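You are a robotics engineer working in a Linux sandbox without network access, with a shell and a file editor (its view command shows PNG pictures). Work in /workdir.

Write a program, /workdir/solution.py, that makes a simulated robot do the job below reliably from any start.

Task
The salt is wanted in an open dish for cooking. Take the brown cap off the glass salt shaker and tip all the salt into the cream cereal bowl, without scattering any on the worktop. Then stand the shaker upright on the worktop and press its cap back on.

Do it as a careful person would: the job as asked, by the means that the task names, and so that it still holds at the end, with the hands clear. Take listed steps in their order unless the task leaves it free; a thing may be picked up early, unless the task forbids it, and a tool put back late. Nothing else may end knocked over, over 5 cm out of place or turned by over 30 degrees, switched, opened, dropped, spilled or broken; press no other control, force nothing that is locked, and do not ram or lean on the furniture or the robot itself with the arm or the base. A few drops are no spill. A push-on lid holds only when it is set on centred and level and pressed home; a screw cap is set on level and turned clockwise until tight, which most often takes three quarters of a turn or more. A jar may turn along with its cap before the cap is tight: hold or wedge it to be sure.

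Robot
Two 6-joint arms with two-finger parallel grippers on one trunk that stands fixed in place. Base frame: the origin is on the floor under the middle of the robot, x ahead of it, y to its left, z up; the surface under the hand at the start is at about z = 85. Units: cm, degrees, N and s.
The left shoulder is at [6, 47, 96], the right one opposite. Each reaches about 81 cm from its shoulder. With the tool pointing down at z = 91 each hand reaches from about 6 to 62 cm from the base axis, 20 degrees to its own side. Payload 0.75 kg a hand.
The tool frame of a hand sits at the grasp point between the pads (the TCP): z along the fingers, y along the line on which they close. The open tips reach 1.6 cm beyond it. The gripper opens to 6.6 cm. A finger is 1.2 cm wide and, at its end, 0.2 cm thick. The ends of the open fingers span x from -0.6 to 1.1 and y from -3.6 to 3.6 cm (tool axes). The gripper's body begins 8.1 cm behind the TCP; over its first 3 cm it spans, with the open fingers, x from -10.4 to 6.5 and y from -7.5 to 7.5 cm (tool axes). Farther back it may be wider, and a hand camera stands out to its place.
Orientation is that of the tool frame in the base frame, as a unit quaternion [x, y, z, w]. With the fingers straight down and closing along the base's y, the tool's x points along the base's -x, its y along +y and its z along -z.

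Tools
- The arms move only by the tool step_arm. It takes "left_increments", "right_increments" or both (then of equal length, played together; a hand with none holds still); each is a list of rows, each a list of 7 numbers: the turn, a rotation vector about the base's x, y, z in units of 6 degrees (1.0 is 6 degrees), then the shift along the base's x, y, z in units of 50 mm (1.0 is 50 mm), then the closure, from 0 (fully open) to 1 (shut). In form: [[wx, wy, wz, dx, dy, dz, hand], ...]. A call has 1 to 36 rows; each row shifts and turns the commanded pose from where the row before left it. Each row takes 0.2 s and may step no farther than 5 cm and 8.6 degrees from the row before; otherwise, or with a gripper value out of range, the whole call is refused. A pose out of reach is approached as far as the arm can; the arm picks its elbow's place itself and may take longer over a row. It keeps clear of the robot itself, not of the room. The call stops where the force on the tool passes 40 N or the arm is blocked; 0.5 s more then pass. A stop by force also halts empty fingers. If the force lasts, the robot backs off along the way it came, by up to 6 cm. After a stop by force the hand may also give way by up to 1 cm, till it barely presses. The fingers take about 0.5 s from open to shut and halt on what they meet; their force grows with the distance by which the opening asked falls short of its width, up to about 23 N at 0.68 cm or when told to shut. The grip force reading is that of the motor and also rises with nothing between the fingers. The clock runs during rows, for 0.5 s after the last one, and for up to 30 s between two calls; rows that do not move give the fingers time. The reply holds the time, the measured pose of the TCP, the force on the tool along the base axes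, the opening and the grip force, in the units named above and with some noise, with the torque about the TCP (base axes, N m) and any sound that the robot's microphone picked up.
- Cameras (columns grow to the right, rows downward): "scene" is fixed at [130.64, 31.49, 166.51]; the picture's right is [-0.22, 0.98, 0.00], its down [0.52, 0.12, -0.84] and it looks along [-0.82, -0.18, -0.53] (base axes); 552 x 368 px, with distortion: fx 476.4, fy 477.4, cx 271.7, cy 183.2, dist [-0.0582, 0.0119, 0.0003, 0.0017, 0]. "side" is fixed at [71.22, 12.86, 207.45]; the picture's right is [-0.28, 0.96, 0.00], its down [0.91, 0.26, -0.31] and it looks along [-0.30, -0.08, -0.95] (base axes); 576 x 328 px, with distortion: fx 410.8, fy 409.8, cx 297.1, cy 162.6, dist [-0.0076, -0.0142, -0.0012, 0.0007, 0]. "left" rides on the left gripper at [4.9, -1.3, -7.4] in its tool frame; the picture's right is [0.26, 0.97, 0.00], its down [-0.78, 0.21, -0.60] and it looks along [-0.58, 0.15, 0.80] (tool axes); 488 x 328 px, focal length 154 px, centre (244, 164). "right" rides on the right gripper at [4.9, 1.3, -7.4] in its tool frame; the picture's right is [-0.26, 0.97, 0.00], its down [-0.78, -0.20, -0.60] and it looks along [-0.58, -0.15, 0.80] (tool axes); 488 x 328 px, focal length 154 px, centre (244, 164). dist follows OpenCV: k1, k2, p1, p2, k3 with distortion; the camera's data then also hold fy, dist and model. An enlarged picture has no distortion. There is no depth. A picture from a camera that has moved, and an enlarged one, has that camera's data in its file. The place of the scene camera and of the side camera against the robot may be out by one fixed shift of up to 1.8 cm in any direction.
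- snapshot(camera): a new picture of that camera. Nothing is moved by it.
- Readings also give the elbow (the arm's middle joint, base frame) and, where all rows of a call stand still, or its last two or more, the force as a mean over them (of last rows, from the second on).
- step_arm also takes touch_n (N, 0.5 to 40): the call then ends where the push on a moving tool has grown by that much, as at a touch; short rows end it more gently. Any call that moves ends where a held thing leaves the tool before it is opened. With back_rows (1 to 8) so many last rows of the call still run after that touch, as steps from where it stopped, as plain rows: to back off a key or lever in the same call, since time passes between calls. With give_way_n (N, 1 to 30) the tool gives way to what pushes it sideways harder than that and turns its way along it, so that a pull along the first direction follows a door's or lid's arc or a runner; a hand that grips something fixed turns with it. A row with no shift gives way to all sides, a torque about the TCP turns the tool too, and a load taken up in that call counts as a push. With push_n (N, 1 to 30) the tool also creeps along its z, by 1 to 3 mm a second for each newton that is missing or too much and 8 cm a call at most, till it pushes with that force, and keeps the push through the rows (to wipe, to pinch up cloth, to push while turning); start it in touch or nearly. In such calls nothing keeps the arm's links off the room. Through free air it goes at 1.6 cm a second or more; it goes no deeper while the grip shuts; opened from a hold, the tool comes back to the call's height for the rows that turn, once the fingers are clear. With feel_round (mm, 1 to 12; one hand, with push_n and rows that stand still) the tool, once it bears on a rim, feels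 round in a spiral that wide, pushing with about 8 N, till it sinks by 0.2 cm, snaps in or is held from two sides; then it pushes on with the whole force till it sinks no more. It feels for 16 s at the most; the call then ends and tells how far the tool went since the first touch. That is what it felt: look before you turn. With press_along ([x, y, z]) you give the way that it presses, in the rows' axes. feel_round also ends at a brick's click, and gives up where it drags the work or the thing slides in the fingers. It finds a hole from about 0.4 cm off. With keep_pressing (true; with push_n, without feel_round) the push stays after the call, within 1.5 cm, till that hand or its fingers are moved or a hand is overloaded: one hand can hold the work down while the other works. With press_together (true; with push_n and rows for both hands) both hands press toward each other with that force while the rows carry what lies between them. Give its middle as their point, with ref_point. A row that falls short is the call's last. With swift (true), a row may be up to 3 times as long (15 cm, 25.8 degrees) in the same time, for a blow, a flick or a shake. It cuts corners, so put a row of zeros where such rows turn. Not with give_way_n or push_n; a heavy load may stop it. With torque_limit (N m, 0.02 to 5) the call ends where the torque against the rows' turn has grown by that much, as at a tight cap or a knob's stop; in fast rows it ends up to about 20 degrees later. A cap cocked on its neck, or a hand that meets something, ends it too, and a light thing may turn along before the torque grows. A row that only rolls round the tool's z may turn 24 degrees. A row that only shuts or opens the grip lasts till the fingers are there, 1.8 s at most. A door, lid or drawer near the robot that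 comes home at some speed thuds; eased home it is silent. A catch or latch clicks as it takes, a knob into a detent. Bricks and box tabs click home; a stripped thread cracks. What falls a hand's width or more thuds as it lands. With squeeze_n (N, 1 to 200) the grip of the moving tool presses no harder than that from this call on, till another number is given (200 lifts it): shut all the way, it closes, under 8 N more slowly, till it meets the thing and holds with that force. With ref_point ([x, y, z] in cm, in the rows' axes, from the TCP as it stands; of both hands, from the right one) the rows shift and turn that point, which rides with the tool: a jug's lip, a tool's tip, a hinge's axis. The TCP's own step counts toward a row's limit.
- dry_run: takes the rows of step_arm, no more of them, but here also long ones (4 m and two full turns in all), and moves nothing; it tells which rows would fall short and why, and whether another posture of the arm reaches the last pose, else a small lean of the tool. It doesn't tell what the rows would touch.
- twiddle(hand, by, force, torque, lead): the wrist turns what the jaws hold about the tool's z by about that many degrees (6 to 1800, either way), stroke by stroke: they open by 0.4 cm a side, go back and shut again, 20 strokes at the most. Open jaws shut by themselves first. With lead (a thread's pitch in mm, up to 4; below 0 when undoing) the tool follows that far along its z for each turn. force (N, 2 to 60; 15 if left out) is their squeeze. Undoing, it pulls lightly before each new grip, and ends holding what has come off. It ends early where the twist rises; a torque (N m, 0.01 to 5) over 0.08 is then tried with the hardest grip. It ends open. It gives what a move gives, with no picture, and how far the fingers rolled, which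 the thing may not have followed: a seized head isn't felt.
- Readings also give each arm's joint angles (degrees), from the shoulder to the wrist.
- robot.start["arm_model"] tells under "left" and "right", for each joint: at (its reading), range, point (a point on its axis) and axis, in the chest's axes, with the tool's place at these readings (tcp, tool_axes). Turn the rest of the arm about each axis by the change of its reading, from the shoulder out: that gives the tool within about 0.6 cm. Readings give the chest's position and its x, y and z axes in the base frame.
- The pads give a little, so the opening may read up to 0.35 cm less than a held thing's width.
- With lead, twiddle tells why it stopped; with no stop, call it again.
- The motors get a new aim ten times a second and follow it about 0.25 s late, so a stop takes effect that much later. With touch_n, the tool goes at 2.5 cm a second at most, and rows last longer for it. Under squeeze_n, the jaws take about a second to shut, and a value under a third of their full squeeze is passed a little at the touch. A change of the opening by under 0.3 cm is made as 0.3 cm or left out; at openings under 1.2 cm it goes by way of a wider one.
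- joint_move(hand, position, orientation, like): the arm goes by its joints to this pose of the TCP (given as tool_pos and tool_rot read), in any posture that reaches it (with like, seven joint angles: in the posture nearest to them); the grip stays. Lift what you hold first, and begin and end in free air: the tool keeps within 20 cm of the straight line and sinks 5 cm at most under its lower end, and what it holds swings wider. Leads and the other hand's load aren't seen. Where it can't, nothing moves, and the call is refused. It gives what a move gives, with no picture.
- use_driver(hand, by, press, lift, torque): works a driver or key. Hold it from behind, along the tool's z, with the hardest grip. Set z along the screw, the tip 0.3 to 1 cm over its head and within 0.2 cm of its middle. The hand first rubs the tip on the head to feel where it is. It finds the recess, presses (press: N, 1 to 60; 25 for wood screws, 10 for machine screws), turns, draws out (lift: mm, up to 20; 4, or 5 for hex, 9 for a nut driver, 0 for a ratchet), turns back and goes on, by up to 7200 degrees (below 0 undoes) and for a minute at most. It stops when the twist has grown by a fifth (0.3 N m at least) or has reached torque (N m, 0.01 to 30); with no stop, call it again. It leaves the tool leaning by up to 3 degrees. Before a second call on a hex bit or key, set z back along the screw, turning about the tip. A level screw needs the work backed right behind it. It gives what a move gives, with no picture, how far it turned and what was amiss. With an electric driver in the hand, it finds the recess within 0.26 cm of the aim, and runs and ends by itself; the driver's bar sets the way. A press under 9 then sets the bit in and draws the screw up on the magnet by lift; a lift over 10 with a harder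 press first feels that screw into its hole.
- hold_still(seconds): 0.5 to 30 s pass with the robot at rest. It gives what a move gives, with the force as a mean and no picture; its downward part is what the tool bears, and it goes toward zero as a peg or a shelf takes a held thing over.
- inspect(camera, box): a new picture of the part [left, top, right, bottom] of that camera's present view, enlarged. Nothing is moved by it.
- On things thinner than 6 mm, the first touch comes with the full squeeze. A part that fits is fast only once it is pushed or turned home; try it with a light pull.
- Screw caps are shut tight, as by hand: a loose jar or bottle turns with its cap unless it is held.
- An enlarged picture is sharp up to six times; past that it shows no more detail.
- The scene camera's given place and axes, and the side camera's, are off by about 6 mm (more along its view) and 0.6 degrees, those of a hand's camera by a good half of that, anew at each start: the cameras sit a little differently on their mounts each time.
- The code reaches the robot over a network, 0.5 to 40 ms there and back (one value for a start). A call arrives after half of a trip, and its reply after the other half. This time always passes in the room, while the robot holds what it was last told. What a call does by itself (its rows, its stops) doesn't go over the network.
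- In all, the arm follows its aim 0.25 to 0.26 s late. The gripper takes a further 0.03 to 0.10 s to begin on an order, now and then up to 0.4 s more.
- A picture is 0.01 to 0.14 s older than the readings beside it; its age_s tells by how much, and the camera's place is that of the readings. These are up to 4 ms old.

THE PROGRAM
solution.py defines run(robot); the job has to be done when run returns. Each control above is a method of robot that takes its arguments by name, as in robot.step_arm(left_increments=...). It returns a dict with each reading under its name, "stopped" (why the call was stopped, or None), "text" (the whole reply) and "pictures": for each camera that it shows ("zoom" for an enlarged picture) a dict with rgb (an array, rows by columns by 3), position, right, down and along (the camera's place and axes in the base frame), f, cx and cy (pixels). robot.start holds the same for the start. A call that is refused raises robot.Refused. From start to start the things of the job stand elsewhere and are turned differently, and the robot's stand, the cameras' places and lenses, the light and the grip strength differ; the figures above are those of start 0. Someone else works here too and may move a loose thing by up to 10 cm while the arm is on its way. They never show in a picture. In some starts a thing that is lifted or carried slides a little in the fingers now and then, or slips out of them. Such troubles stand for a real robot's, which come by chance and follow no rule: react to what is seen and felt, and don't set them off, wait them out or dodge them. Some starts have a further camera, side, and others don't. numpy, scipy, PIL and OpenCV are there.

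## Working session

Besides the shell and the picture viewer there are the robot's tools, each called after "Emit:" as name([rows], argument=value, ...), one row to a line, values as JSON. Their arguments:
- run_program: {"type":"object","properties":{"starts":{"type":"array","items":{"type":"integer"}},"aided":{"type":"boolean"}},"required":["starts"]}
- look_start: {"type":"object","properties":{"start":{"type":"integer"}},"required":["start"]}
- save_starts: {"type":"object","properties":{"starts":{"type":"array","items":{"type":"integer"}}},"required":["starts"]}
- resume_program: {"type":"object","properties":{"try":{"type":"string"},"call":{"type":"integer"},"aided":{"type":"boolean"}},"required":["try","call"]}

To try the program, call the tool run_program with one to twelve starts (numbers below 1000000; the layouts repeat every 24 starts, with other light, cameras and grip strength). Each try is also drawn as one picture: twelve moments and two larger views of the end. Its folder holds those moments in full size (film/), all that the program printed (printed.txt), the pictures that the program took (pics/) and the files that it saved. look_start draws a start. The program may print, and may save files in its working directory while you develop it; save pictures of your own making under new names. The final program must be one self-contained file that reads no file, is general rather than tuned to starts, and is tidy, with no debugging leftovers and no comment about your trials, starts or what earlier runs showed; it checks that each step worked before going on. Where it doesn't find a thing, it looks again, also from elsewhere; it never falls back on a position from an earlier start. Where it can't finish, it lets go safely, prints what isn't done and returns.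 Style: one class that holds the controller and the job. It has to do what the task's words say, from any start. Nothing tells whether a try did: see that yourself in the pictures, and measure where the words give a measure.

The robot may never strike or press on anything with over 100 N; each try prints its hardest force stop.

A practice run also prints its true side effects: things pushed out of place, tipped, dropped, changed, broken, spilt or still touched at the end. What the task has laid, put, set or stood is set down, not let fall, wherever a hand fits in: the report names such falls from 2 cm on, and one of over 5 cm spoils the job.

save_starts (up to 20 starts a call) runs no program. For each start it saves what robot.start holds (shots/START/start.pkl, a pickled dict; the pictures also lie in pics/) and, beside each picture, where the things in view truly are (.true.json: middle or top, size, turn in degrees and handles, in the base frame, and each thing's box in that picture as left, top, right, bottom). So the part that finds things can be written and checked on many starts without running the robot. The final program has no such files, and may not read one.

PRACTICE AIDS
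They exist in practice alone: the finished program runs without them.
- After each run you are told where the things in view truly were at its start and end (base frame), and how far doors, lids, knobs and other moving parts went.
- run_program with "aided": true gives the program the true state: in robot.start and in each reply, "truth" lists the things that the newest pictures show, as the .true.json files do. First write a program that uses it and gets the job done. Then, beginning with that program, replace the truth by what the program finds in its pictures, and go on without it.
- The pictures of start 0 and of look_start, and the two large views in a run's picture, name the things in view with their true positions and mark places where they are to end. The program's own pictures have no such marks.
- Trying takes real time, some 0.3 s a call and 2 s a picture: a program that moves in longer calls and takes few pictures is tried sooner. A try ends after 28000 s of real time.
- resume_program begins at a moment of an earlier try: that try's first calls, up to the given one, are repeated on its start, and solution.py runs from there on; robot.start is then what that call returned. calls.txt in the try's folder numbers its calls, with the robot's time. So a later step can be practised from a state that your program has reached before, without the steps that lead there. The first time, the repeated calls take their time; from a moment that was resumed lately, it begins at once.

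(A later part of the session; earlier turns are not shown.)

```bash
cd /workdir; mkdir -p dev; cat > dev/survey.py <<'E'
import pickle, json, glob, numpy as np, cv2
for s in range(40):
    st=pickle.load(open(f'shots/{s}/start.pkl','rb'))
    t=json.load(open(f'shots/{s}/pics/000_scene.true.json'))['things']
    o=[]
    for x in t:
        if x['name'] in('salt shaker','cereal bowl') or (x['name']=='lid'): o.append((x['name'][:4],x['centre'],x['size']))
        if 'worktop' in x['name']: o.append((x['name'][:4],x['top'],x['size'],x['yaw']))
    print(s,list(st['pictures']),st['left_tool_pos'],st['right_tool_pos'],np.round(st['pictures']['scene']['position']))
    print('    ',o)
    print('    ',[x['name'] for x in t if 'key' not in x['name'] and 'button' not in x['name']])
E
python3 dev/survey.py
cat > dev/mont.py <<'E'
import pickle, numpy as np, cv2, sys
for cam in ['scene','side']:
  for g in range(2):
    ims=[]
    for s in range(g*12,g*12+12):
        st=pickle.load(open(f'shots/{s}/start.pkl','rb'))
        if cam in st['pictures']: im=cv2.resize(st['pictures'][cam]['rgb'],(552,368)).copy()
        else: im=np.zeros((368,552,3),np.uint8)
        cv2.putText(im,str(s),(5,25),0,0.8,(255,255,0),2)
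        ims.append(im)
    m=np.vstack([np.hstack(ims[i*3:i*3+3]) for i in range(4)])
    cv2.imwrite(f'dev/m_{cam}_{g}.png',m[...,::-1])
E
python3 dev/mont.py
```

```text
0 ['scene', 'right', 'left', 'side'] [30.08, 46.95, 116.23] [30.95, -17.34, 116.52] [131.  31. 167.]
     [('salt', [50.5, -4.8, 90.2], [5.6, 5.6, 10.4]), ('cere', [42.5, -18.7, 88.4], [15.0, 14.8, 6.8]), ('midd', [60.0, -11.0, 85.0], [54.0, 52.0], -90.0), ('lid', [50.5, -4.8, 96.0], [3.7, 3.7, 3.6]), ('lid', [39.5, 88.4, 106.8], [3.3, 3.3, 2.1])]
     ['salt shaker', 'cereal bowl', 'middle worktop', 'lid', 'lid']
1 ['scene', 'right', 'left', 'side'] [26.38, 12.17, 116.46] [27.43, -9.58, 116.4] [104. -35. 169.]
     [('salt', [52.0, 10.7, 90.2], [5.6, 5.6, 10.4]), ('cere', [47.5, -2.1, 88.4], [15.0, 14.8, 6.8]), ('midd', [60.0, 9.0, 85.0], [54.0, 52.0], -90.0), ('lid', [52.0, 10.7, 96.0], [3.7, 3.7, 3.6])]
     ['salt shaker', 'cereal bowl', 'middle worktop', 'lid']
2 ['scene', 'right', 'left', 'side'] [30.32, 18.38, 116.54] [30.04, -46.97, 115.82] [ 77. -71. 168.]
     [('salt', [46.0, 15.9, 90.2], [5.6, 5.6, 10.4]), ('cere', [40.7, -16.2, 88.4], [15.0, 14.8, 6.8]), ('midd', [60.0, -1.0, 85.0], [54.0, 52.0], -90.0), ('lid', [46.0, 15.9, 96.0], [3.7, 3.7, 3.6])]
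     ['salt shaker', 'cereal bowl', 'middle worktop', 'lid', 'dish rack', 'drip tray']
3 ['scene', 'right', 'left', 'side'] [26.55, 11.86, 116.42] [27.54, -9.27, 116.39] [ 93.  66. 156.]
     [('salt', [46.9, 12.8, 90.2], [5.6, 5.6, 10.4]), ('cere', [39.0, -9.1, 88.4], [15.0, 14.8, 6.8]), ('midd', [60.0, -1.0, 85.0], [54.0, 52.0], -90.0), ('lid', [46.9, 12.8, 96.0], [3.7, 3.7, 3.6])]
     ['salt shaker', 'cereal bowl', 'middle worktop', 'lid']
4 ['scene', 'right', 'left', 'side'] [26.31, 12.23, 116.5] [26.55, -11.71, 116.49] [ 94. -79. 199.]
     [('salt', [57.2, 10.0, 90.2], [5.6, 5.6, 10.4]), ('cere', [39.9, -13.9, 88.4], [15.0, 14.8, 6.8]), ('midd', [60.0, -1.0, 85.0], [54.0, 52.0], -90.0), ('lid', [57.2, 10.0, 96.0], [3.7, 3.7, 3.6])]
     ['salt shaker', 'cereal bowl', 'middle worktop', 'lid']
5 ['scene', 'right', 'left', 'side'] [28.29, 21.33, 116.51] [30.04, -47.01, 115.84] [ 33. -69. 173.]
     [('salt', [33.1, 10.2, 90.2], [5.6, 5.6, 10.4]), ('cere', [48.9, 0.8, 88.4], [15.0, 14.8, 6.8]), ('midd', [60.0, 9.0, 85.0], [54.0, 52.0], -90.0), ('lid', [33.1, 10.2, 96.0], [3.7, 3.7, 3.6])]
     ['salt shaker', 'cereal bowl', 'middle worktop', 'lid', 'dish rack', 'drip tray']
6 ['scene', 'right', 'left', 'side'] [30.04, 47.04, 118.74] [29.52, -19.69, 118.91] [ -2.  74. 166.]
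     [('salt', [43.8, -2.7, 90.2], [5.6, 5.6, 10.4]), ('cere', [34.5, -16.3, 88.4], [15.0, 14.8, 6.8]), ('midd', [55.0, -11.0, 85.0], [54.0, 52.0], -90.0), ('lid', [43.8, -2.7, 96.0], [3.7, 3.7, 3.6]), ('lid', [33.0, 88.4, 106.8], [3.3, 3.3, 2.1])]
     ['salt shaker', 'cereal bowl', 'middle worktop', 'lid', 'lid']
7 ['scene', 'right', 'left', 'side'] [30.05, 47.03, 116.27] [30.87, -17.48, 116.56] [ 94. -41. 189.]
     [('salt', [52.0, -6.1, 90.2], [5.6, 5.6, 10.4]), ('cere', [37.9, -10.0, 88.4], [15.0, 14.8, 6.8]), ('midd', [60.0, -11.0, 85.0], [54.0, 52.0], -90.0), ('lid', [52.0, -6.1, 96.0], [3.7, 3.7, 3.6]), ('lid', [40.1, 88.4, 106.8], [3.3, 3.3, 2.1])]
     ['salt shaker', 'cereal bowl', 'middle worktop', 'lid', 'lid']
8 ['scene', 'right', 'left', 'side'] [27.41, 9.56, 116.48] [29.09, -20.32, 116.5] [ 99.  29. 176.]
     [('salt', [59.1, -1.6, 90.2], [5.6, 5.6, 10.4]), ('cere', [42.5, -10.3, 88.4], [15.0, 14.8, 6.8]), ('midd', [60.0, -11.0, 85.0], [54.0, 52.0], -90.0), ('lid', [59.1, -1.6, 96.0], [3.7, 3.7, 3.6])]
     ['salt shaker', 'cereal bowl', 'middle worktop', 'lid']
9 ['scene', 'right', 'left', 'side'] [30.07, 46.95, 118.44] [27.65, -22.21, 118.82] [101.  53. 179.]
     [('salt', [53.2, -6.1, 90.2], [5.6, 5.6, 10.4]), ('cere', [43.5, -23.4, 88.4], [15.0, 14.8, 6.8]), ('midd', [55.0, -11.0, 85.0], [54.0, 52.0], -90.0), ('lid', [53.2, -6.1, 96.0], [3.7, 3.7, 3.6]), ('lid', [49.8, 85.4, 106.8], [3.3, 3.3, 2.1])]
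     ['salt shaker', 'cereal bowl', 'middle worktop', 'lid', 'lid']
10 ['scene', 'right', 'left', 'side'] [28.88, 20.56, 116.51] [30.06, -47.03, 115.79] [121. -41. 152.]
     [('salt', [37.3, 18.8, 90.2], [5.6, 5.6, 10.4]), ('cere', [43.4, -11.1, 88.4], [15.0, 14.8, 6.8]), ('midd', [60.0, -1.0, 85.0], [54.0, 52.0], -90.0), ('lid', [37.3, 18.8, 96.0], [3.7, 3.7, 3.6])]
     ['salt shaker', 'cereal bowl', 'middle worktop', 'lid', 'dish rack', 'drip tray']
11 ['scene', 'right', 'left', 'side'] [30.05, 47.02, 116.31] [28.61, -20.96, 116.56] [111.  71. 163.]
     [('salt', [47.0, -3.9, 90.2], [5.6, 5.6, 10.4]), ('cere', [42.1, -27.2, 88.4], [15.0, 14.8, 6.8]), ('midd', [65.0, -16.0, 85.0], [54.0, 52.0], -90.0), ('lid', [47.0, -3.9, 96.0], [3.7, 3.7, 3.6]), ('lid', [40.7, 83.4, 106.8], [3.3, 3.3, 2.1])]
     ['salt shaker', 'cereal bowl', 'middle worktop', 'lid', 'lid', 'soy sauce bottle']
12 ['scene', 'right', 'left', 'side'] [29.63, 19.5, 116.53] [30.06, -47.08, 115.83] [ 76. -69. 172.]
     [('salt', [46.8, 14.6, 90.2], [5.6, 5.6, 10.4]), ('cere', [42.2, -6.1, 88.4], [15.0, 14.8, 6.8]), ('midd', [60.0, 9.0, 85.0], [54.0, 52.0], -90.0), ('lid', [46.8, 14.6, 96.0], [3.7, 3.7, 3.6])]
     ['salt shaker', 'cereal bowl', 'middle worktop', 'lid', 'dish rack', 'drip tray']
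13 ['scene', 'right', 'left', 'side'] [26.0, 12.93, 116.47] [25.96, -12.99, 116.45] [ 67. -63. 173.]
     [('salt', [54.1, 4.1, 90.2], [5.6, 5.6, 10.4]), ('cere', [45.5, -12.5, 88.4], [15.0, 14.8, 6.8]), ('midd', [60.0, -1.0, 85.0], [54.0, 52.0], -90.0), ('lid', [54.1, 4.1, 96.0], [3.7, 3.7, 3.6])]
     ['salt shaker', 'cereal bowl', 'middle worktop', 'lid']
14 ['scene', 'right', 'left', 'side'] [27.39, 22.5, 116.52] [30.07, -46.97, 115.83] [106. -20. 179.]
     [('salt', [36.1, 20.5, 90.2], [5.6, 5.6, 10.4]), ('cere', [48.0, -5.8, 88.4], [15.0, 14.8, 6.8]), ('midd', [60.0, 9.0, 85.0], [54.0, 52.0], -90.0), ('lid', [36.1, 20.5, 96.0], [3.7, 3.7, 3.6])]
     ['salt shaker', 'cereal bowl', 'middle worktop', 'lid', 'dish rack', 'drip tray']
15 ['scene', 'right', 'left', 'side'] [30.01, 46.99, 116.0] [28.94, -20.41, 116.47] [100.  68. 171.]
     [('salt', [44.0, -1.3, 90.2], [5.6, 5.6, 10.4]), ('cere', [64.1, -26.4, 88.4], [15.0, 14.8, 6.8]), ('midd', [60.0, -11.0, 85.0], [54.0, 52.0], -90.0), ('lid', [44.0, -1.3, 96.0], [3.7, 3.7, 3.6])]
     ['salt shaker', 'cereal bowl', 'middle worktop', 'lid']
16 ['scene', 'right', 'left', 'side'] [26.32, 12.3, 116.4] [27.45, -9.28, 116.39] [115.  58. 200.]
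     [('salt', [49.3, 10.8, 90.2], [5.6, 5.6, 10.4]), ('cere', [56.2, -13.5, 88.4], [15.0, 14.8, 6.8]), ('midd', [60.0, -1.0, 85.0], [54.0, 52.0], -90.0), ('lid', [49.3, 10.8, 96.0], [3.7, 3.7, 3.6])]
     ['salt shaker', 'cereal bowl', 'middle worktop', 'lid']
17 ['scene', 'right', 'left', 'side'] [25.58, 13.76, 116.47] [26.54, -11.75, 116.43] [103.  49. 165.]
     [('salt', [47.0, 10.3, 90.2], [5.6, 5.6, 10.4]), ('cere', [51.1, -15.8, 88.4], [15.0, 14.8, 6.8]), ('midd', [60.0, -1.0, 85.0], [54.0, 52.0], -90.0), ('lid', [47.0, 10.3, 96.0], [3.7, 3.7, 3.6])]
     ['salt shaker', 'cereal bowl', 'middle worktop', 'lid']
18 ['scene', 'right', 'left', 'side'] [26.1, 12.83, 116.47] [30.04, -47.0, 115.83] [ 94. -68. 163.]
     [('salt', [66.3, 9.9, 90.2], [5.6, 5.6, 10.4]), ('cere', [43.7, -9.6, 88.4], [15.0, 14.8, 6.8]), ('midd', [65.0, 4.0, 85.0], [54.0, 52.0], -90.0), ('lid', [66.3, 9.9, 96.0], [3.7, 3.7, 3.6])]
     ['salt shaker', 'cereal bowl', 'middle worktop', 'dish rack', 'lid']
19 ['scene', 'right', 'left', 'side'] [30.07, 47.04, 118.86] [29.16, -20.17, 119.13] [ 84. -61. 178.]
     [('salt', [48.2, -2.0, 90.2], [5.6, 5.6, 10.4]), ('cere', [60.9, -16.9, 88.4], [15.0, 14.8, 6.8]), ('midd', [60.0, -11.0, 85.0], [54.0, 52.0], -90.0), ('lid', [48.2, -2.0, 96.0], [3.7, 3.7, 3.6])]
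     ['salt shaker', 'cereal bowl', 'middle worktop', 'lid']
20 ['scene', 'right', 'left', 'side'] [30.09, 47.02, 115.96] [30.05, -18.76, 116.53] [114.  43. 184.]
     [('salt', [45.3, -2.2, 90.2], [5.6, 5.6, 10.4]), ('cere', [41.2, -30.9, 88.4], [15.0, 14.8, 6.8]), ('midd', [65.0, -16.0, 85.0], [54.0, 52.0], -90.0), ('lid', [45.3, -2.2, 96.0], [3.7, 3.7, 3.6])]
     ['salt shaker', 'cereal bowl', 'middle worktop', 'lid']
21 ['scene', 'right', 'left', 'side'] [26.96, 10.85, 116.43] [26.83, -10.98, 116.39] [ 20.  71. 164.]
     [('salt', [33.6, 12.3, 90.2], [5.6, 5.6, 10.4]), ('cere', [59.3, -13.9, 88.4], [15.0, 14.8, 6.8]), ('midd', [60.0, -1.0, 85.0], [54.0, 52.0], -90.0), ('lid', [33.6, 12.3, 96.0], [3.7, 3.7, 3.6])]
     ['salt shaker', 'cereal bowl', 'middle worktop', 'lid']
22 ['scene', 'right', 'left', 'side'] [30.95, 17.38, 116.44] [26.82, -11.05, 116.47] [107.  45. 165.]
     [('salt', [64.6, 9.1, 90.2], [5.6, 5.6, 10.4]), ('cere', [54.3, -6.3, 88.4], [15.0, 14.8, 6.8]), ('midd', [60.0, -1.0, 85.0], [54.0, 52.0], -90.0), ('lid', [64.6, 9.1, 96.0], [3.7, 3.7, 3.6])]
     ['salt shaker', 'cereal bowl', 'middle worktop', 'lid']
23 ['scene', 'right', 'left', 'side'] [26.34, 12.29, 116.53] [30.08, -47.03, 115.86] [ 85. -68. 169.]
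     [('salt', [60.2, 9.9, 90.2], [5.6, 5.6, 10.4]), ('cere', [42.7, -2.3, 88.4], [15.0, 14.8, 6.8]), ('midd', [60.0, 9.0, 85.0], [54.0, 52.0], -90.0), ('lid', [60.2, 9.9, 96.0], [3.7, 3.7, 3.6])]
     ['salt shaker', 'cereal bowl', 'middle worktop', 'lid', 'dish rack', 'drip tray']
24 ['scene', 'right', 'left', 'side'] [30.06, 46.96, 118.34] [28.39, -21.3, 118.64] [ 95.  72. 170.]
     [('salt', [50.5, -4.8, 90.2], [5.6, 5.6, 10.4]), ('cere', [42.5, -18.7, 88.4], [15.0, 14.8, 6.8]), ('midd', [60.0, -11.0, 85.0], [54.0, 52.0], -90.0), ('lid', [50.5, -4.8, 96.0], [3.7, 3.7, 3.6]), ('lid', [39.5, 88.4, 106.8], [3.3, 3.3, 2.1])]
     ['salt shaker', 'cereal bowl', 'middle worktop', 'lid', 'lid']
25 ['scene', 'right', 'left', 'side'] [25.86, 13.18, 116.43] [30.05, -46.99, 115.84] [101.  51. 168.]
     [('salt', [52.0, 10.7, 90.2], [5.6, 5.6, 10.4]), ('cere', [47.5, -2.1, 88.4], [15.0, 14.8, 6.8]), ('midd', [60.0, 9.0, 85.0], [54.0, 52.0], -90.0), ('lid', [52.0, 10.7, 96.0], [3.7, 3.7, 3.6])]
     ['salt shaker', 'cereal bowl', 'middle worktop', 'lid', 'dish rack', 'drip tray']
26 ['scene', 'right', 'left', 'side'] [25.48, 13.91, 116.52] [27.65, -8.77, 116.43] [ 79.  46. 182.]
     [('salt', [46.0, 15.9, 90.2], [5.6, 5.6, 10.4]), ('cere', [40.7, -16.2, 88.4], [15.0, 14.8, 6.8]), ('midd', [60.0, -1.0, 85.0], [54.0, 52.0], -90.0), ('lid', [46.0, 15.9, 96.0], [3.7, 3.7, 3.6])]
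     ['salt shaker', 'cereal bowl', 'middle worktop', 'lid']
27 ['scene', 'right', 'left', 'side'] [30.6, 17.93, 116.44] [30.07, -47.01, 115.8] [ 73.  53. 165.]
     [('salt', [46.9, 12.8, 90.2], [5.6, 5.6, 10.4]), ('cere', [39.0, -9.1, 88.4], [15.0, 14.8, 6.8]), ('midd', [60.0, -1.0, 85.0], [54.0, 52.0], -90.0), ('lid', [46.9, 12.8, 96.0], [3.7, 3.7, 3.6])]
     ['salt shaker', 'cereal bowl', 'middle worktop', 'lid', 'dish rack', 'drip tray']
28 ['scene', 'right', 'left', 'side'] [25.34, 65.85, 115.63] [25.99, -12.9, 116.53] [ 89. -36. 190.]
     [('salt', [57.2, 10.0, 90.2], [5.6, 5.6, 10.4]), ('cere', [39.9, -13.9, 88.4], [15.0, 14.8, 6.8]), ('midd', [60.0, -1.0, 85.0], [54.0, 52.0], -90.0), ('lid', [49.1, 98.4, 106.8], [3.3, 3.3, 2.1]), ('lid', [57.2, 10.0, 96.0], [3.7, 3.7, 3.6])]
     ['salt shaker', 'cereal bowl', 'middle worktop', 'lid', 'lid']
29 ['scene', 'right', 'left', 'side'] [28.66, 20.89, 116.53] [27.7, -8.76, 116.41] [119.  13. 170.]
     [('salt', [33.1, 10.2, 90.2], [5.6, 5.6, 10.4]), ('cere', [48.9, 0.8, 88.4], [15.0, 14.8, 6.8]), ('midd', [60.0, 9.0, 85.0], [54.0, 52.0], -90.0), ('lid', [33.1, 10.2, 96.0], [3.7, 3.7, 3.6])]
     ['salt shaker', 'cereal bowl', 'middle worktop', 'lid']
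30 ['scene', 'right', 'left', 'side'] [30.03, 47.05, 116.34] [29.94, -18.96, 116.54] [ 79. -46. 191.]
     [('salt', [43.8, -2.7, 90.2], [5.6, 5.6, 10.4]), ('cere', [34.5, -16.3, 88.4], [15.0, 14.8, 6.8]), ('midd', [55.0, -11.0, 85.0], [54.0, 52.0], -90.0), ('lid', [43.8, -2.7, 96.0], [3.7, 3.7, 3.6]), ('lid', [33.0, 88.4, 106.8], [3.3, 3.3, 2.1])]
     ['salt shaker', 'cereal bowl', 'middle worktop', 'lid', 'lid']
31 ['scene', 'right', 'left', 'side'] [30.04, 47.04, 116.3] [28.73, -20.84, 116.55] [103.  68. 169.]
     [('salt', [52.0, -6.1, 90.2], [5.6, 5.6, 10.4]), ('cere', [37.9, -10.0, 88.4], [15.0, 14.8, 6.8]), ('midd', [60.0, -11.0, 85.0], [54.0, 52.0], -90.0), ('lid', [52.0, -6.1, 96.0], [3.7, 3.7, 3.6])]
     ['salt shaker', 'cereal bowl', 'middle worktop', 'lid']
32 ['scene', 'right', 'left', 'side'] [30.03, 47.04, 116.28] [29.69, -19.44, 116.47] [113. -26. 183.]
     [('salt', [59.1, -1.6, 90.2], [5.6, 5.6, 10.4]), ('cere', [42.5, -10.3, 88.4], [15.0, 14.8, 6.8]), ('midd', [60.0, -11.0, 85.0], [54.0, 52.0], -90.0), ('lid', [59.1, -1.6, 96.0], [3.7, 3.7, 3.6])]
     ['salt shaker', 'cereal bowl', 'middle worktop', 'lid']
33 ['scene', 'right', 'left', 'side'] [30.04, 46.96, 116.19] [27.08, -22.84, 116.58] [100.  68. 167.]
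     [('salt', [53.2, -6.1, 90.2], [5.6, 5.6, 10.4]), ('cere', [43.5, -23.4, 88.4], [15.0, 14.8, 6.8]), ('midd', [55.0, -11.0, 85.0], [54.0, 52.0], -90.0), ('lid', [53.2, -6.1, 96.0], [3.7, 3.7, 3.6]), ('lid', [49.8, 85.4, 106.8], [3.3, 3.3, 2.1])]
     ['salt shaker', 'cereal bowl', 'middle worktop', 'lid', 'lid']
34 ['scene', 'right', 'left', 'side'] [28.61, 21.0, 116.52] [27.28, -9.93, 116.41] [ 91. -64. 164.]
     [('salt', [37.3, 18.8, 90.2], [5.6, 5.6, 10.4]), ('cere', [43.4, -11.1, 88.4], [15.0, 14.8, 6.8]), ('midd', [60.0, -1.0, 85.0], [54.0, 52.0], -90.0), ('lid', [37.3, 18.8, 96.0], [3.7, 3.7, 3.6])]
     ['salt shaker', 'cereal bowl', 'middle worktop', 'lid']
35 ['scene', 'right', 'left', 'side'] [30.05, 47.03, 116.35] [27.8, -22.03, 116.59] [123.  56. 166.]
     [('salt', [47.0, -3.9, 90.2], [5.6, 5.6, 10.4]), ('cere', [42.1, -27.2, 88.4], [15.0, 14.8, 6.8]), ('midd', [65.0, -16.0, 85.0], [54.0, 52.0], -90.0), ('lid', [47.0, -3.9, 96.0], [3.7, 3.7, 3.6]), ('lid', [40.7, 83.4, 106.8], [3.3, 3.3, 2.1])]
     ['salt shaker', 'cereal bowl', 'middle worktop', 'lid', 'lid', 'soy sauce bottle']
36 ['scene', 'right', 'left', 'side'] [30.48, 18.1, 116.49] [30.06, -47.09, 115.83] [ 91.  56. 166.]
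     [('salt', [46.8, 14.6, 90.2], [5.6, 5.6, 10.4]), ('cere', [42.2, -6.1, 88.4], [15.0, 14.8, 6.8]), ('midd', [60.0, 9.0, 85.0], [54.0, 52.0], -90.0), ('lid', [46.8, 14.6, 96.0], [3.7, 3.7, 3.6])]
     ['salt shaker', 'cereal bowl', 'middle worktop', 'lid', 'dish rack', 'drip tray']
37 ['scene', 'right', 'left', 'side'] [26.27, 12.33, 116.49] [26.04, -12.81, 116.49] [103. -23. 181.]
     [('salt', [54.1, 4.1, 90.2], [5.6, 5.6, 10.4]), ('cere', [45.5, -12.5, 88.4], [15.0, 14.8, 6.8]), ('midd', [60.0, -1.0, 85.0], [54.0, 52.0], -90.0), ('lid', [54.1, 4.1, 96.0], [3.7, 3.7, 3.6])]
     ['salt shaker', 'cereal bowl', 'middle worktop', 'lid']
38 ['scene', 'right', 'left', 'side'] [27.94, 21.81, 116.52] [30.07, -46.98, 115.84] [127. -26. 153.]
     [('salt', [36.1, 20.5, 90.2], [5.6, 5.6, 10.4]), ('cere', [48.0, -5.8, 88.4], [15.0, 14.8, 6.8]), ('midd', [60.0, 9.0, 85.0], [54.0, 52.0], -90.0), ('lid', [36.1, 20.5, 96.0], [3.7, 3.7, 3.6])]
     ['salt shaker', 'cereal bowl', 'middle worktop', 'lid', 'dish rack', 'drip tray']
39 ['scene', 'right', 'left', 'side'] [30.03, 47.0, 116.07] [27.76, -21.98, 116.51] [ 84. -55. 184.]
     [('salt', [44.0, -1.3, 90.2], [5.6, 5.6, 10.4]), ('cere', [64.1, -26.4, 88.4], [15.0, 14.8, 6.8]), ('midd', [60.0, -11.0, 85.0], [54.0, 52.0], -90.0), ('lid', [44.0, -1.3, 96.0], [3.7, 3.7, 3.6])]
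     ['salt shaker', 'cereal bowl', 'middle worktop', 'lid']
```

View /workdir/dev/m_scene_0.png

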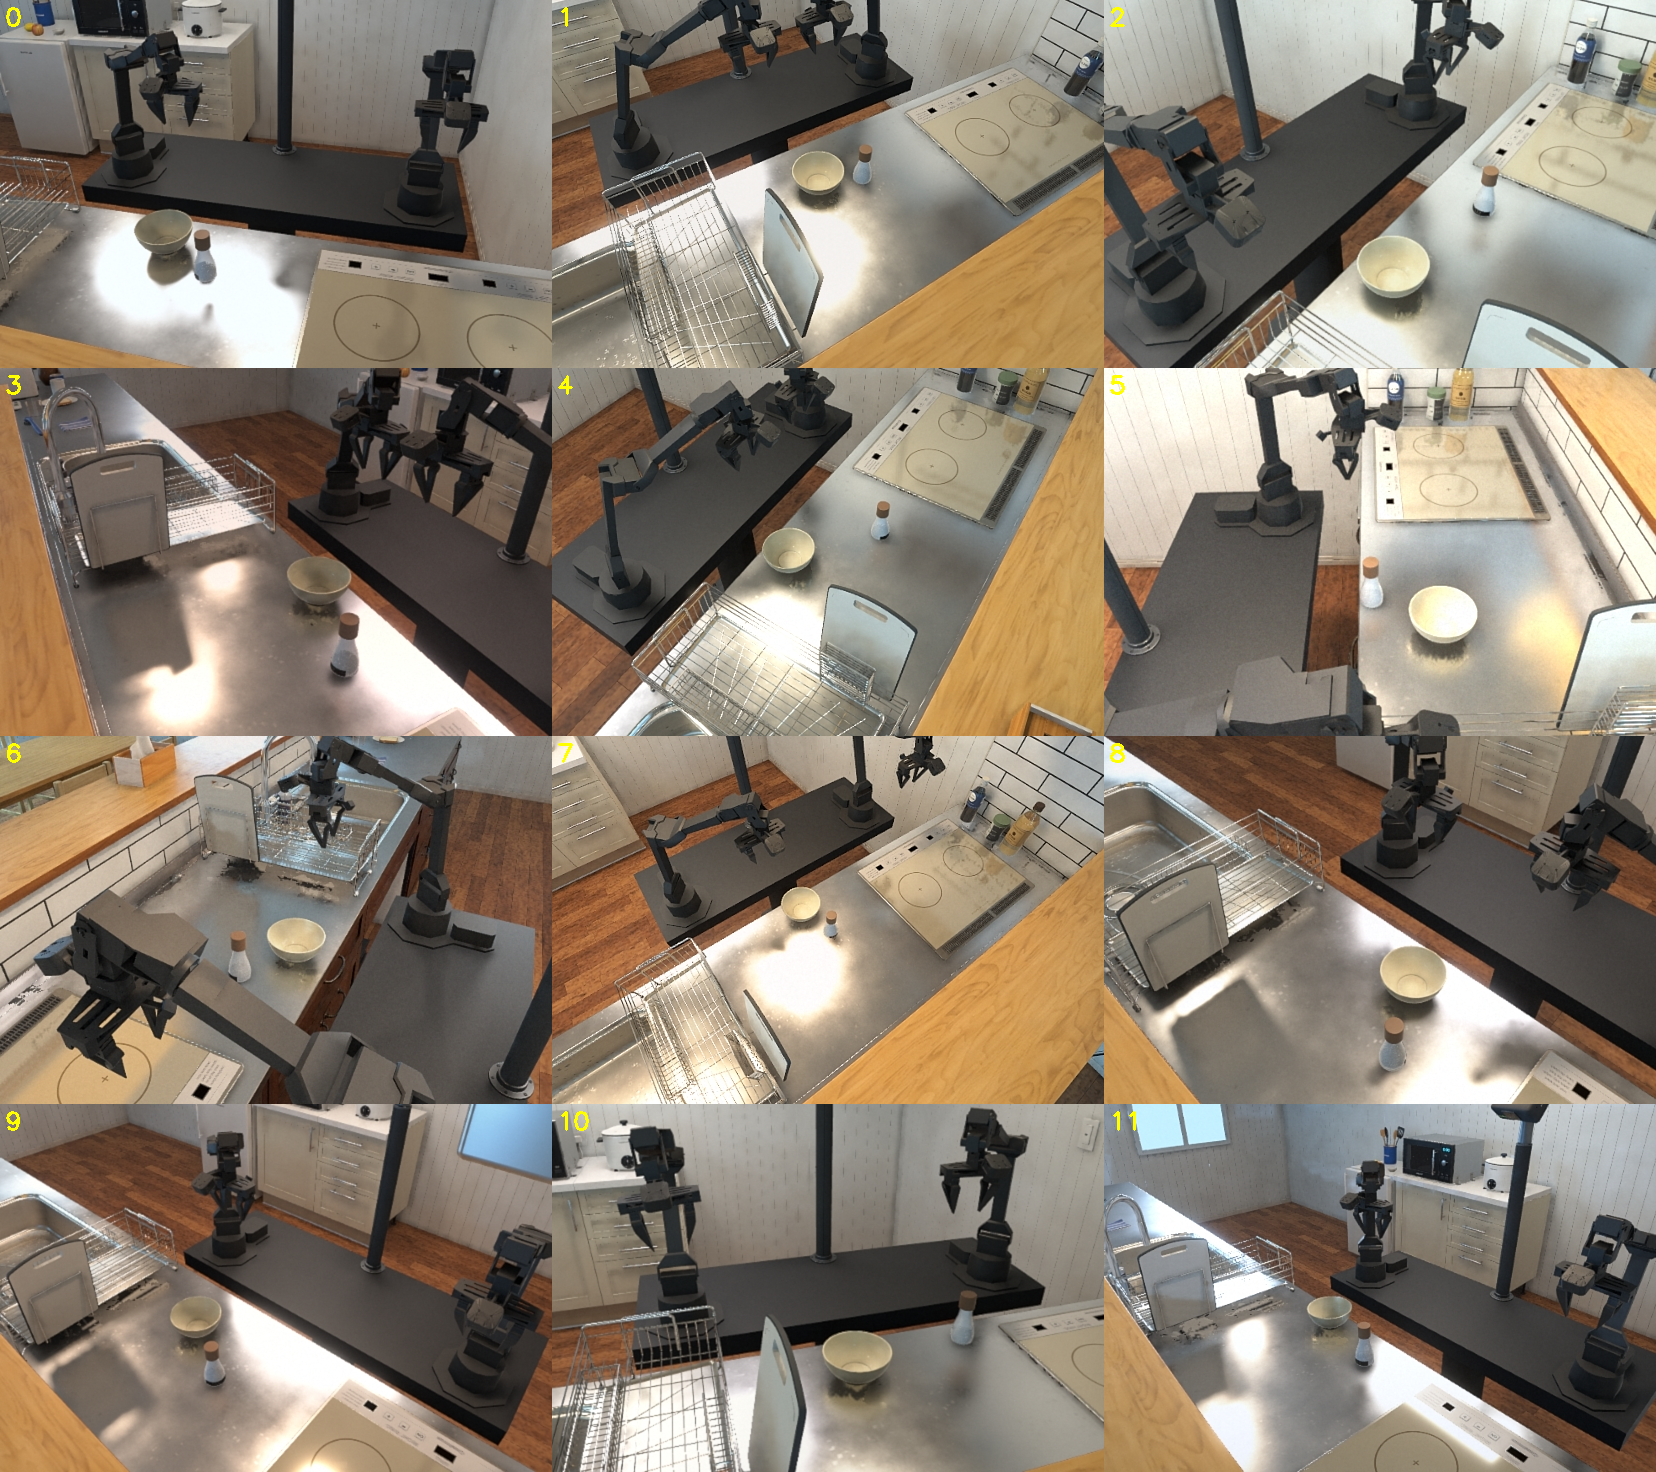

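View /workdir/dev/m_scene_1.png

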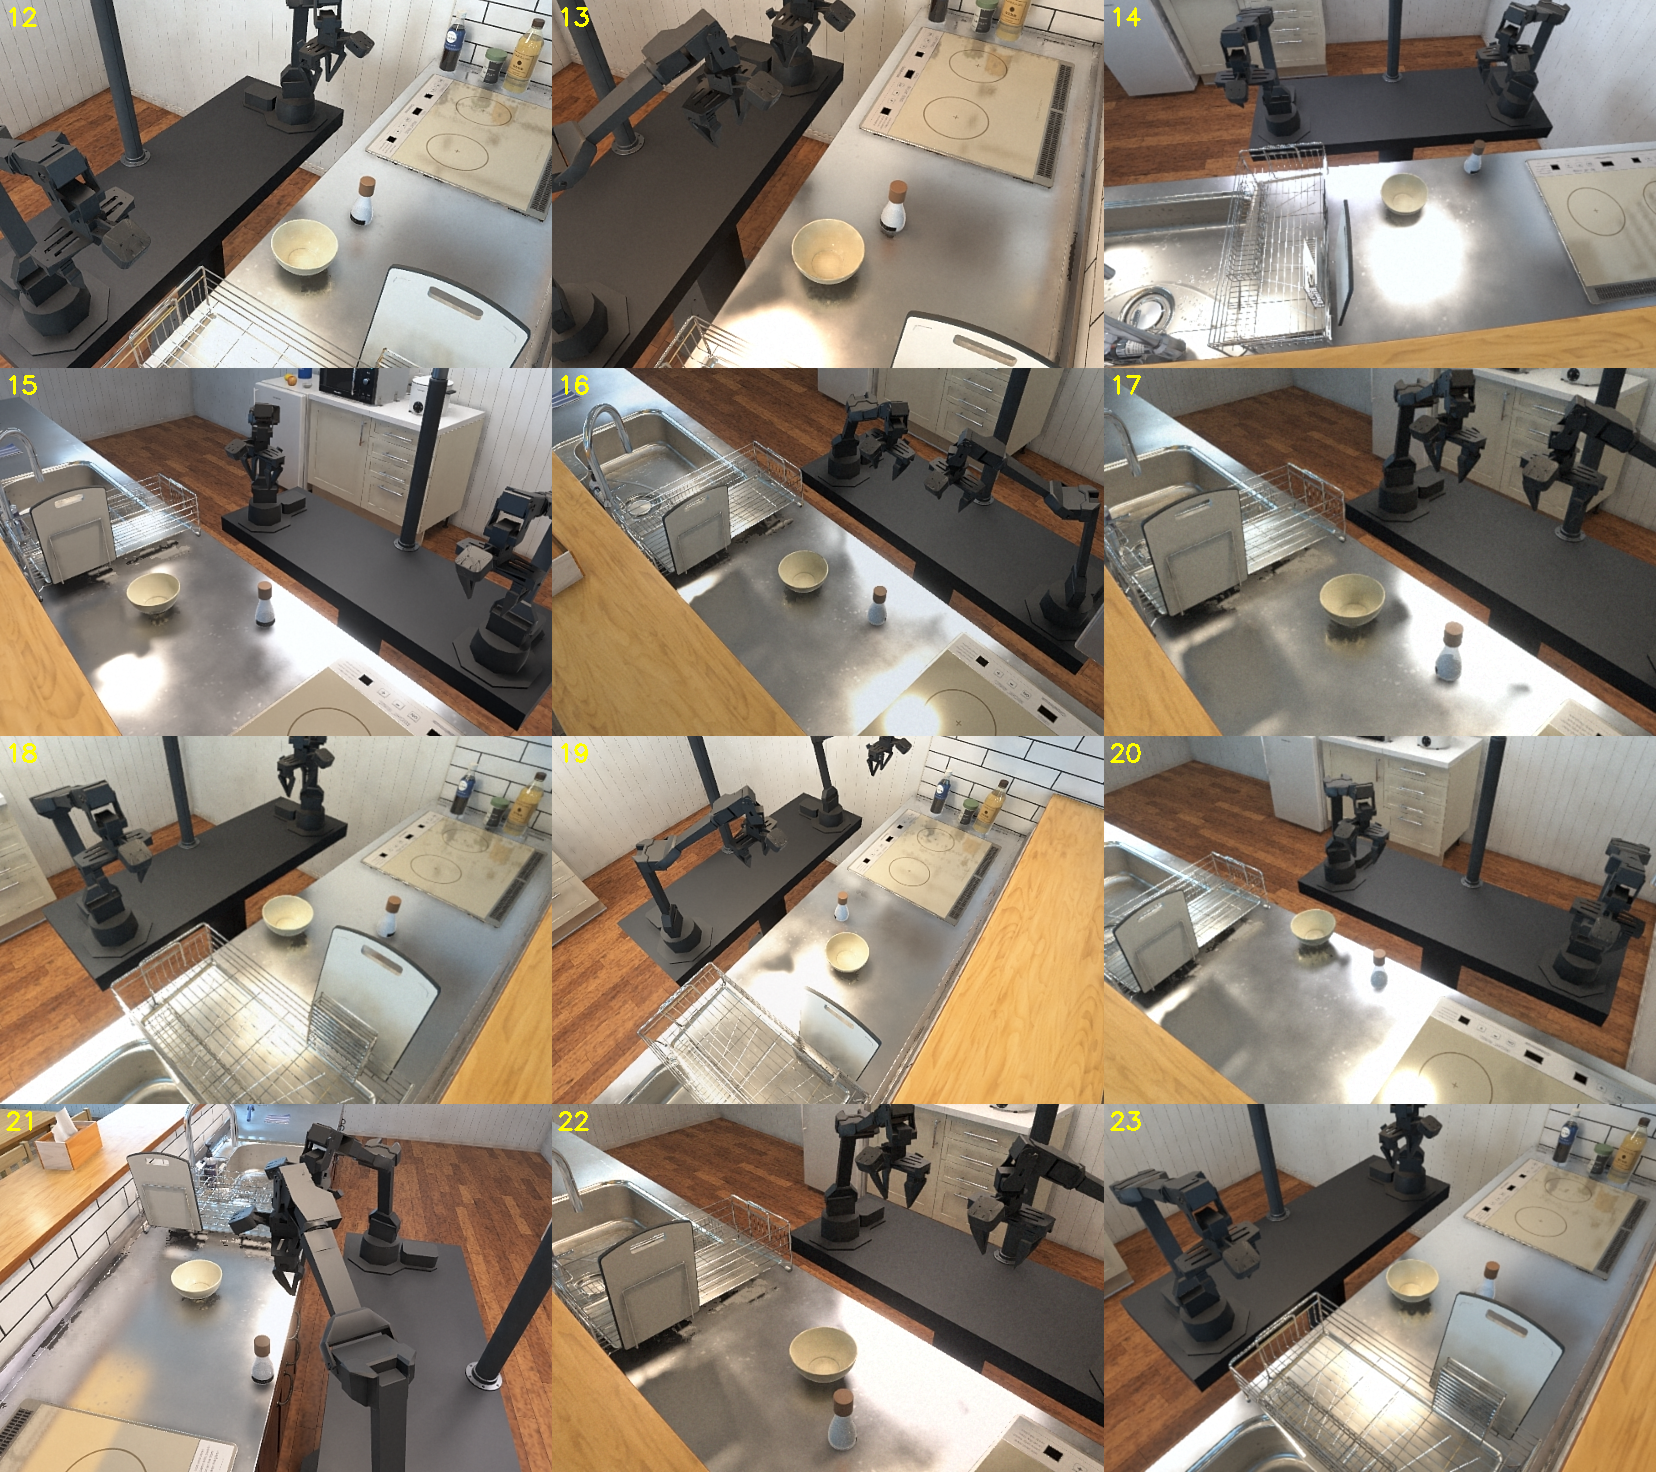

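View /workdir/dev/m_side_0.png

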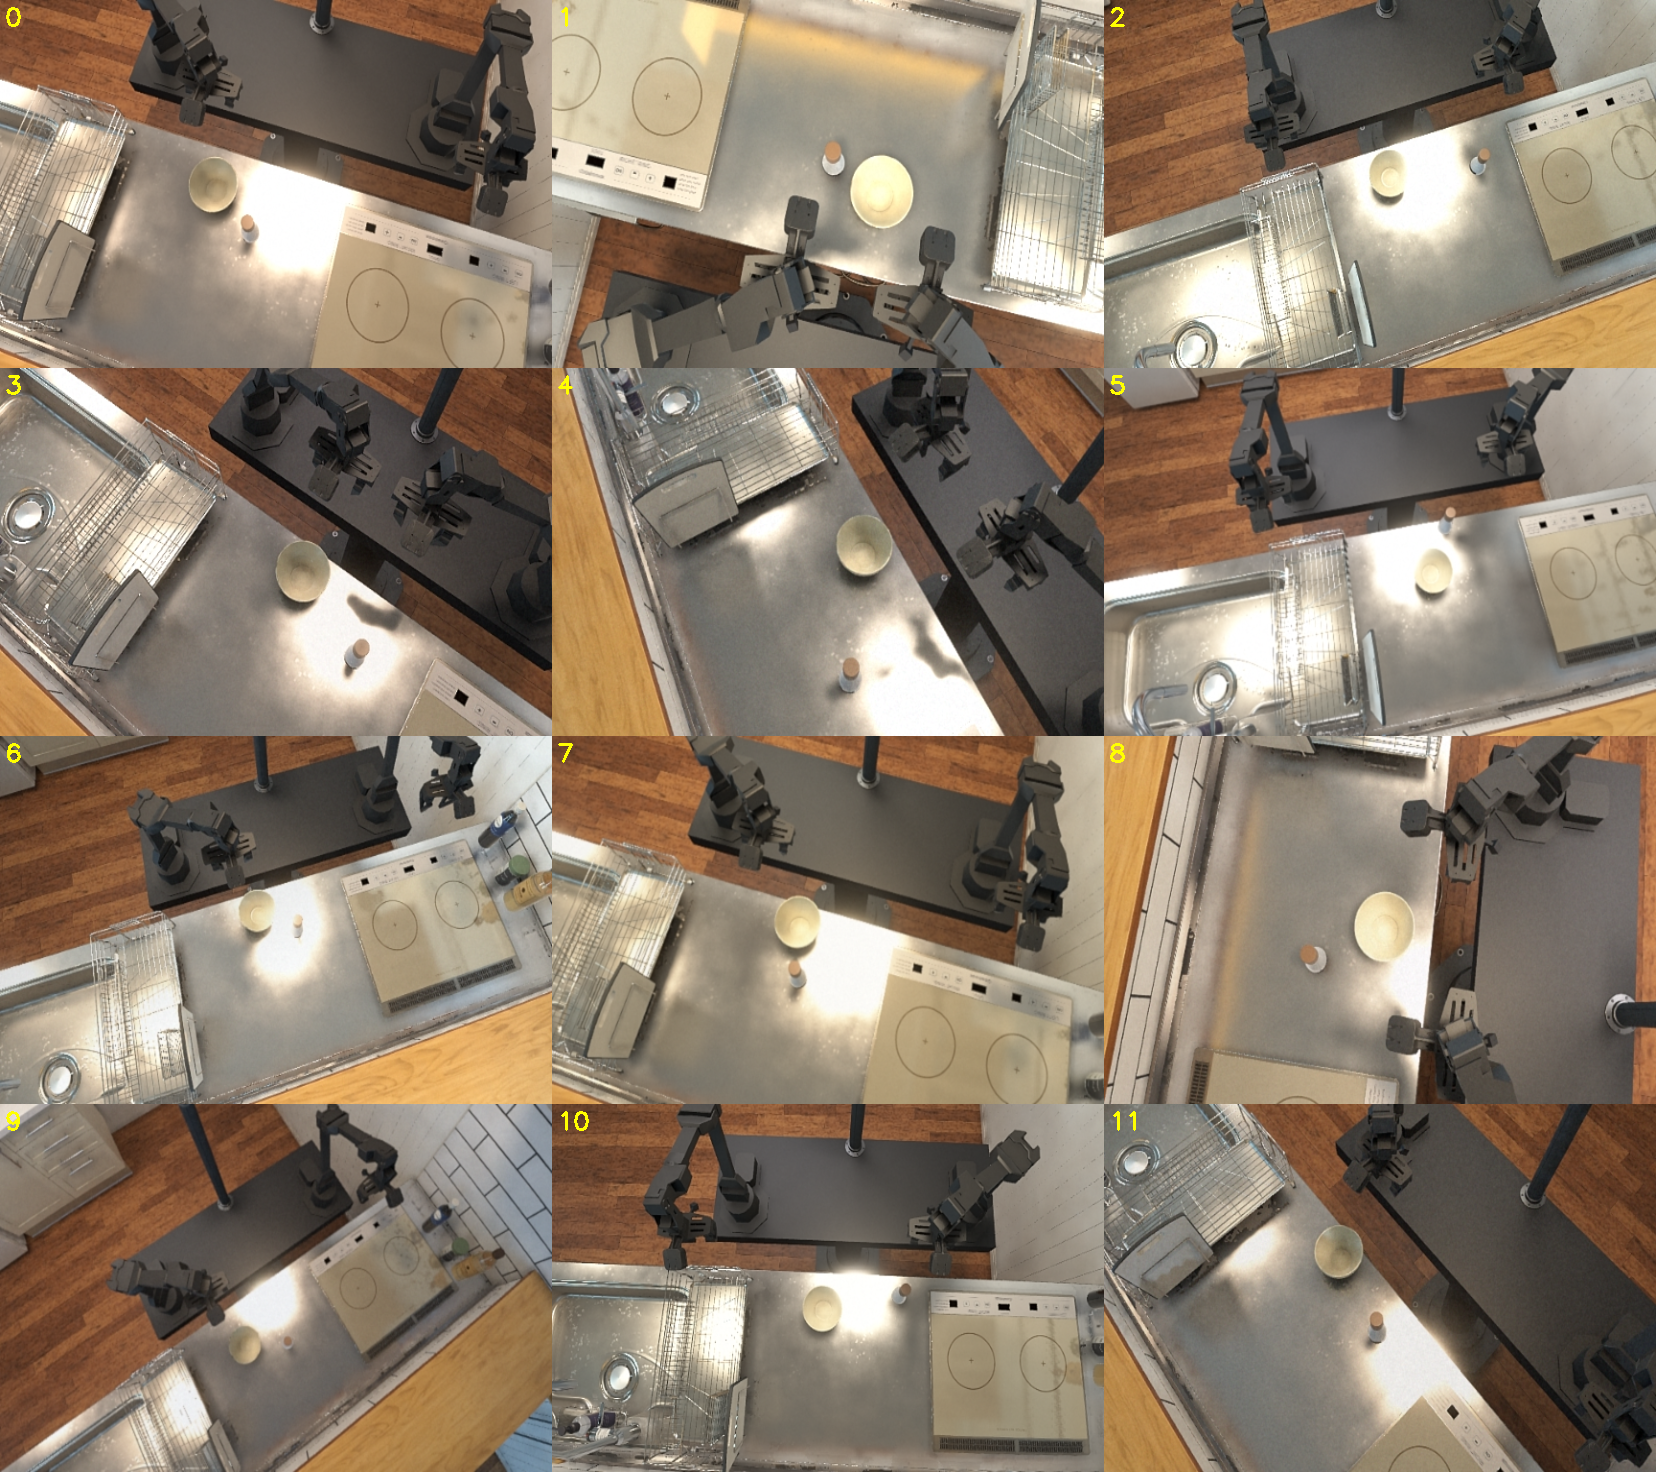

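```bash
cd /workdir; cat > solution.py <<'E'
import numpy as np, pickle
def run(robot):
    s=robot.start
    print([k for k in s]); print(s.get('truth'))
    print([m for m in dir(robot) if not m.startswith('_')])
    t={x['name']:x for x in reversed(s['truth'])} if isinstance(s['truth'],list) else None
    c=np.array(t['salt shaker']['centre'])+[0,0,1]
    for cam in ['scene','side']:
        p=s['pictures'][cam]
        d=c-p['position']; z=d@p['along']
        u=p['cx']+p['f']*d@p['right']/z; v=p['cy']+p['f']*d@p['down']/z
        w=p['f']*10/z
        r=robot.inspect(camera=cam,box=[int(u-w),int(v-w),int(u+w),int(v+w)])
        print(r['text']); print({k:(v.shape if k=='rgb' else v) for k,v in r['pictures']['zoom'].items()})
    r=robot.step_arm(left_increments=[[0,0,0,0.2,0,0,0]])
    print(r['text'], list(r['pictures']), list(r))
    r=robot.dry_run(left_increments=[[0,-15,0,4,-6,-4,0],[0,0,0,20,0,0,0]])
    print(r)
    r=robot.snapshot(camera='left'); print(r['text'], list(r))
    r=robot.hold_still(seconds=0.5); print(r['text'], list(r))
E
```

```text
(no output)
```

Emit:
run_program(starts=[13], aided=true)

```text
start 13: the program ran to its end; ended at 2 s after 6 calls; force stops 0; side effects: none; picture: runs/003_start13/film.png
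truly, at the start (base frame, cm): salt shaker middle [54.1, 4.1, 90.2], turned -37.0 degrees; cereal bowl middle [45.5, -12.5, 88.4], turned -21.0 degrees; middle worktop top [60.0, -1.0, 85.0], turned -90.0 degrees; lid middle [54.1, 4.1, 96.0], turned -37.0 degrees
truly, at the end (base frame, cm): salt shaker middle [54.1, 4.1, 90.2], turned -37.0 degrees; cereal bowl middle [45.5, -12.5, 88.4], turned -21.0 degrees; middle worktop top [60.0, -1.0, 85.0], turned -90.0 degrees; lid middle [54.1, 4.1, 96.0], turned -37.0 degrees
tool_rot', 'left_ft_force', 'left_ft_torque', 'left_gripper_width', 'left_finger_force', 'left_joint angles', 'left_elbow', 'right_tool_pos', 'right_tool_rot', 'right_ft_force', 'right_ft_torque', 'right_gripper_width', 'right_finger_force', 'right_joint angles', 'right_elbow', "left joints allow a turn about the tool's z of", 'chest position', 'chest axes', 'truth', 'pictures']
{'stopped': None, 'text': 'left hand would fall short: row 1, 2 (row 1: the arm is stretched; short by 10.0 cm and 21.0 degrees; no clear posture reaches the last pose from here)', 'left hand would fall short': 'row 1, 2 (row 1: the arm is stretched; short by 10.0 cm and 21.0 degrees; no clear posture reaches the last pose from here)', 'truth': [{'name': 'salt shaker', 'centre': [54.1, 4.1, 90.2], 'size': [5.6, 5.6, 10.4], 'yaw': -37.0, 'tilt': 0, 'foot_top_z': [85.0, 95.4]}, {'name': 'cereal bowl', 'centre': [45.5, -12.5, 88.4], 'size': [15.0, 14.8, 6.8], 'yaw': -21.0, 'tilt': 0, 'foot_top_z': [85.0, 91.8]}, {'name': 'middle worktop', 'top': [60.0, -1.0, 85.0], 'size': [54.0, 52.0], 'yaw': -90.0}, {'name': 'lid', 'centre': [54.1, 4.1, 96.0], 'size': [3.7, 3.7, 3.6], 'yaw': -37.0, 'tilt': 0, 'foot_top_z': [94.2, 97.8]}], 'pictures': {}}
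taken ['stopped', 'text', 'taken', 'truth', 'pictures']
time_s: 1.9
left_tool_pos: [26.69, 13.13, 116.76]
left_tool_rot: [0.0, 1.0, 0.002, -0.002]
left_ft_force: [-10.7, 16.6, -17.1]
left_mean force: [-11.35, 16.78, -16.86]
left_ft_torque: [-0.31, -0.22, 0.09]
left_gripper_width: 6.59
left_finger_force: 0.0
left_joint angles: [58.5, 13.3, 0.0, 51.2, 0.1, 115.8, 58.6]
left_elbow: [12.6, 36.18, 123.8]
right_tool_pos: [25.95, -12.98, 116.45]
right_tool_rot: [0.0, 1.0, -0.005, -0.004]
right_ft_force: [0.2, -0.9, -1.4]
right_mean force: [-0.11, -1.44, -1.06]
right_ft_torque: [0.13, 0.07, 0.07]
right_gripper_width: 6.59
right_finger_force: 0.0
right_joint angles: [59.6, 12.7, 0.0, 52.8, 0.1, 115.3, 59.6]
right_elbow: [12.31, -36.29, 123.99]
chest position: [-0.0, 0.01, 95.98]
chest axes: [[1.0, 0.0, 0.0], [0.0, 1.0, 0.0], [0.0, 0.0, 1.0]] ['stopped', 'text', 'time_s', 'left_tool_pos', 'left_tool_rot', 'left_ft_force', 'left_mean force', 'left_ft_torque', 'left_gripper_width', 'left_finger_force', 'left_joint angles', 'left_elbow', 'right_tool_pos', 'right_tool_rot', 'right_ft_force', 'right_mean force', 'right_ft_torque', 'right_gripper_width', 'right_finger_force', 'right_joint angles', 'right_elbow', 'chest position', 'chest axes', 'truth', 'pictures']
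```

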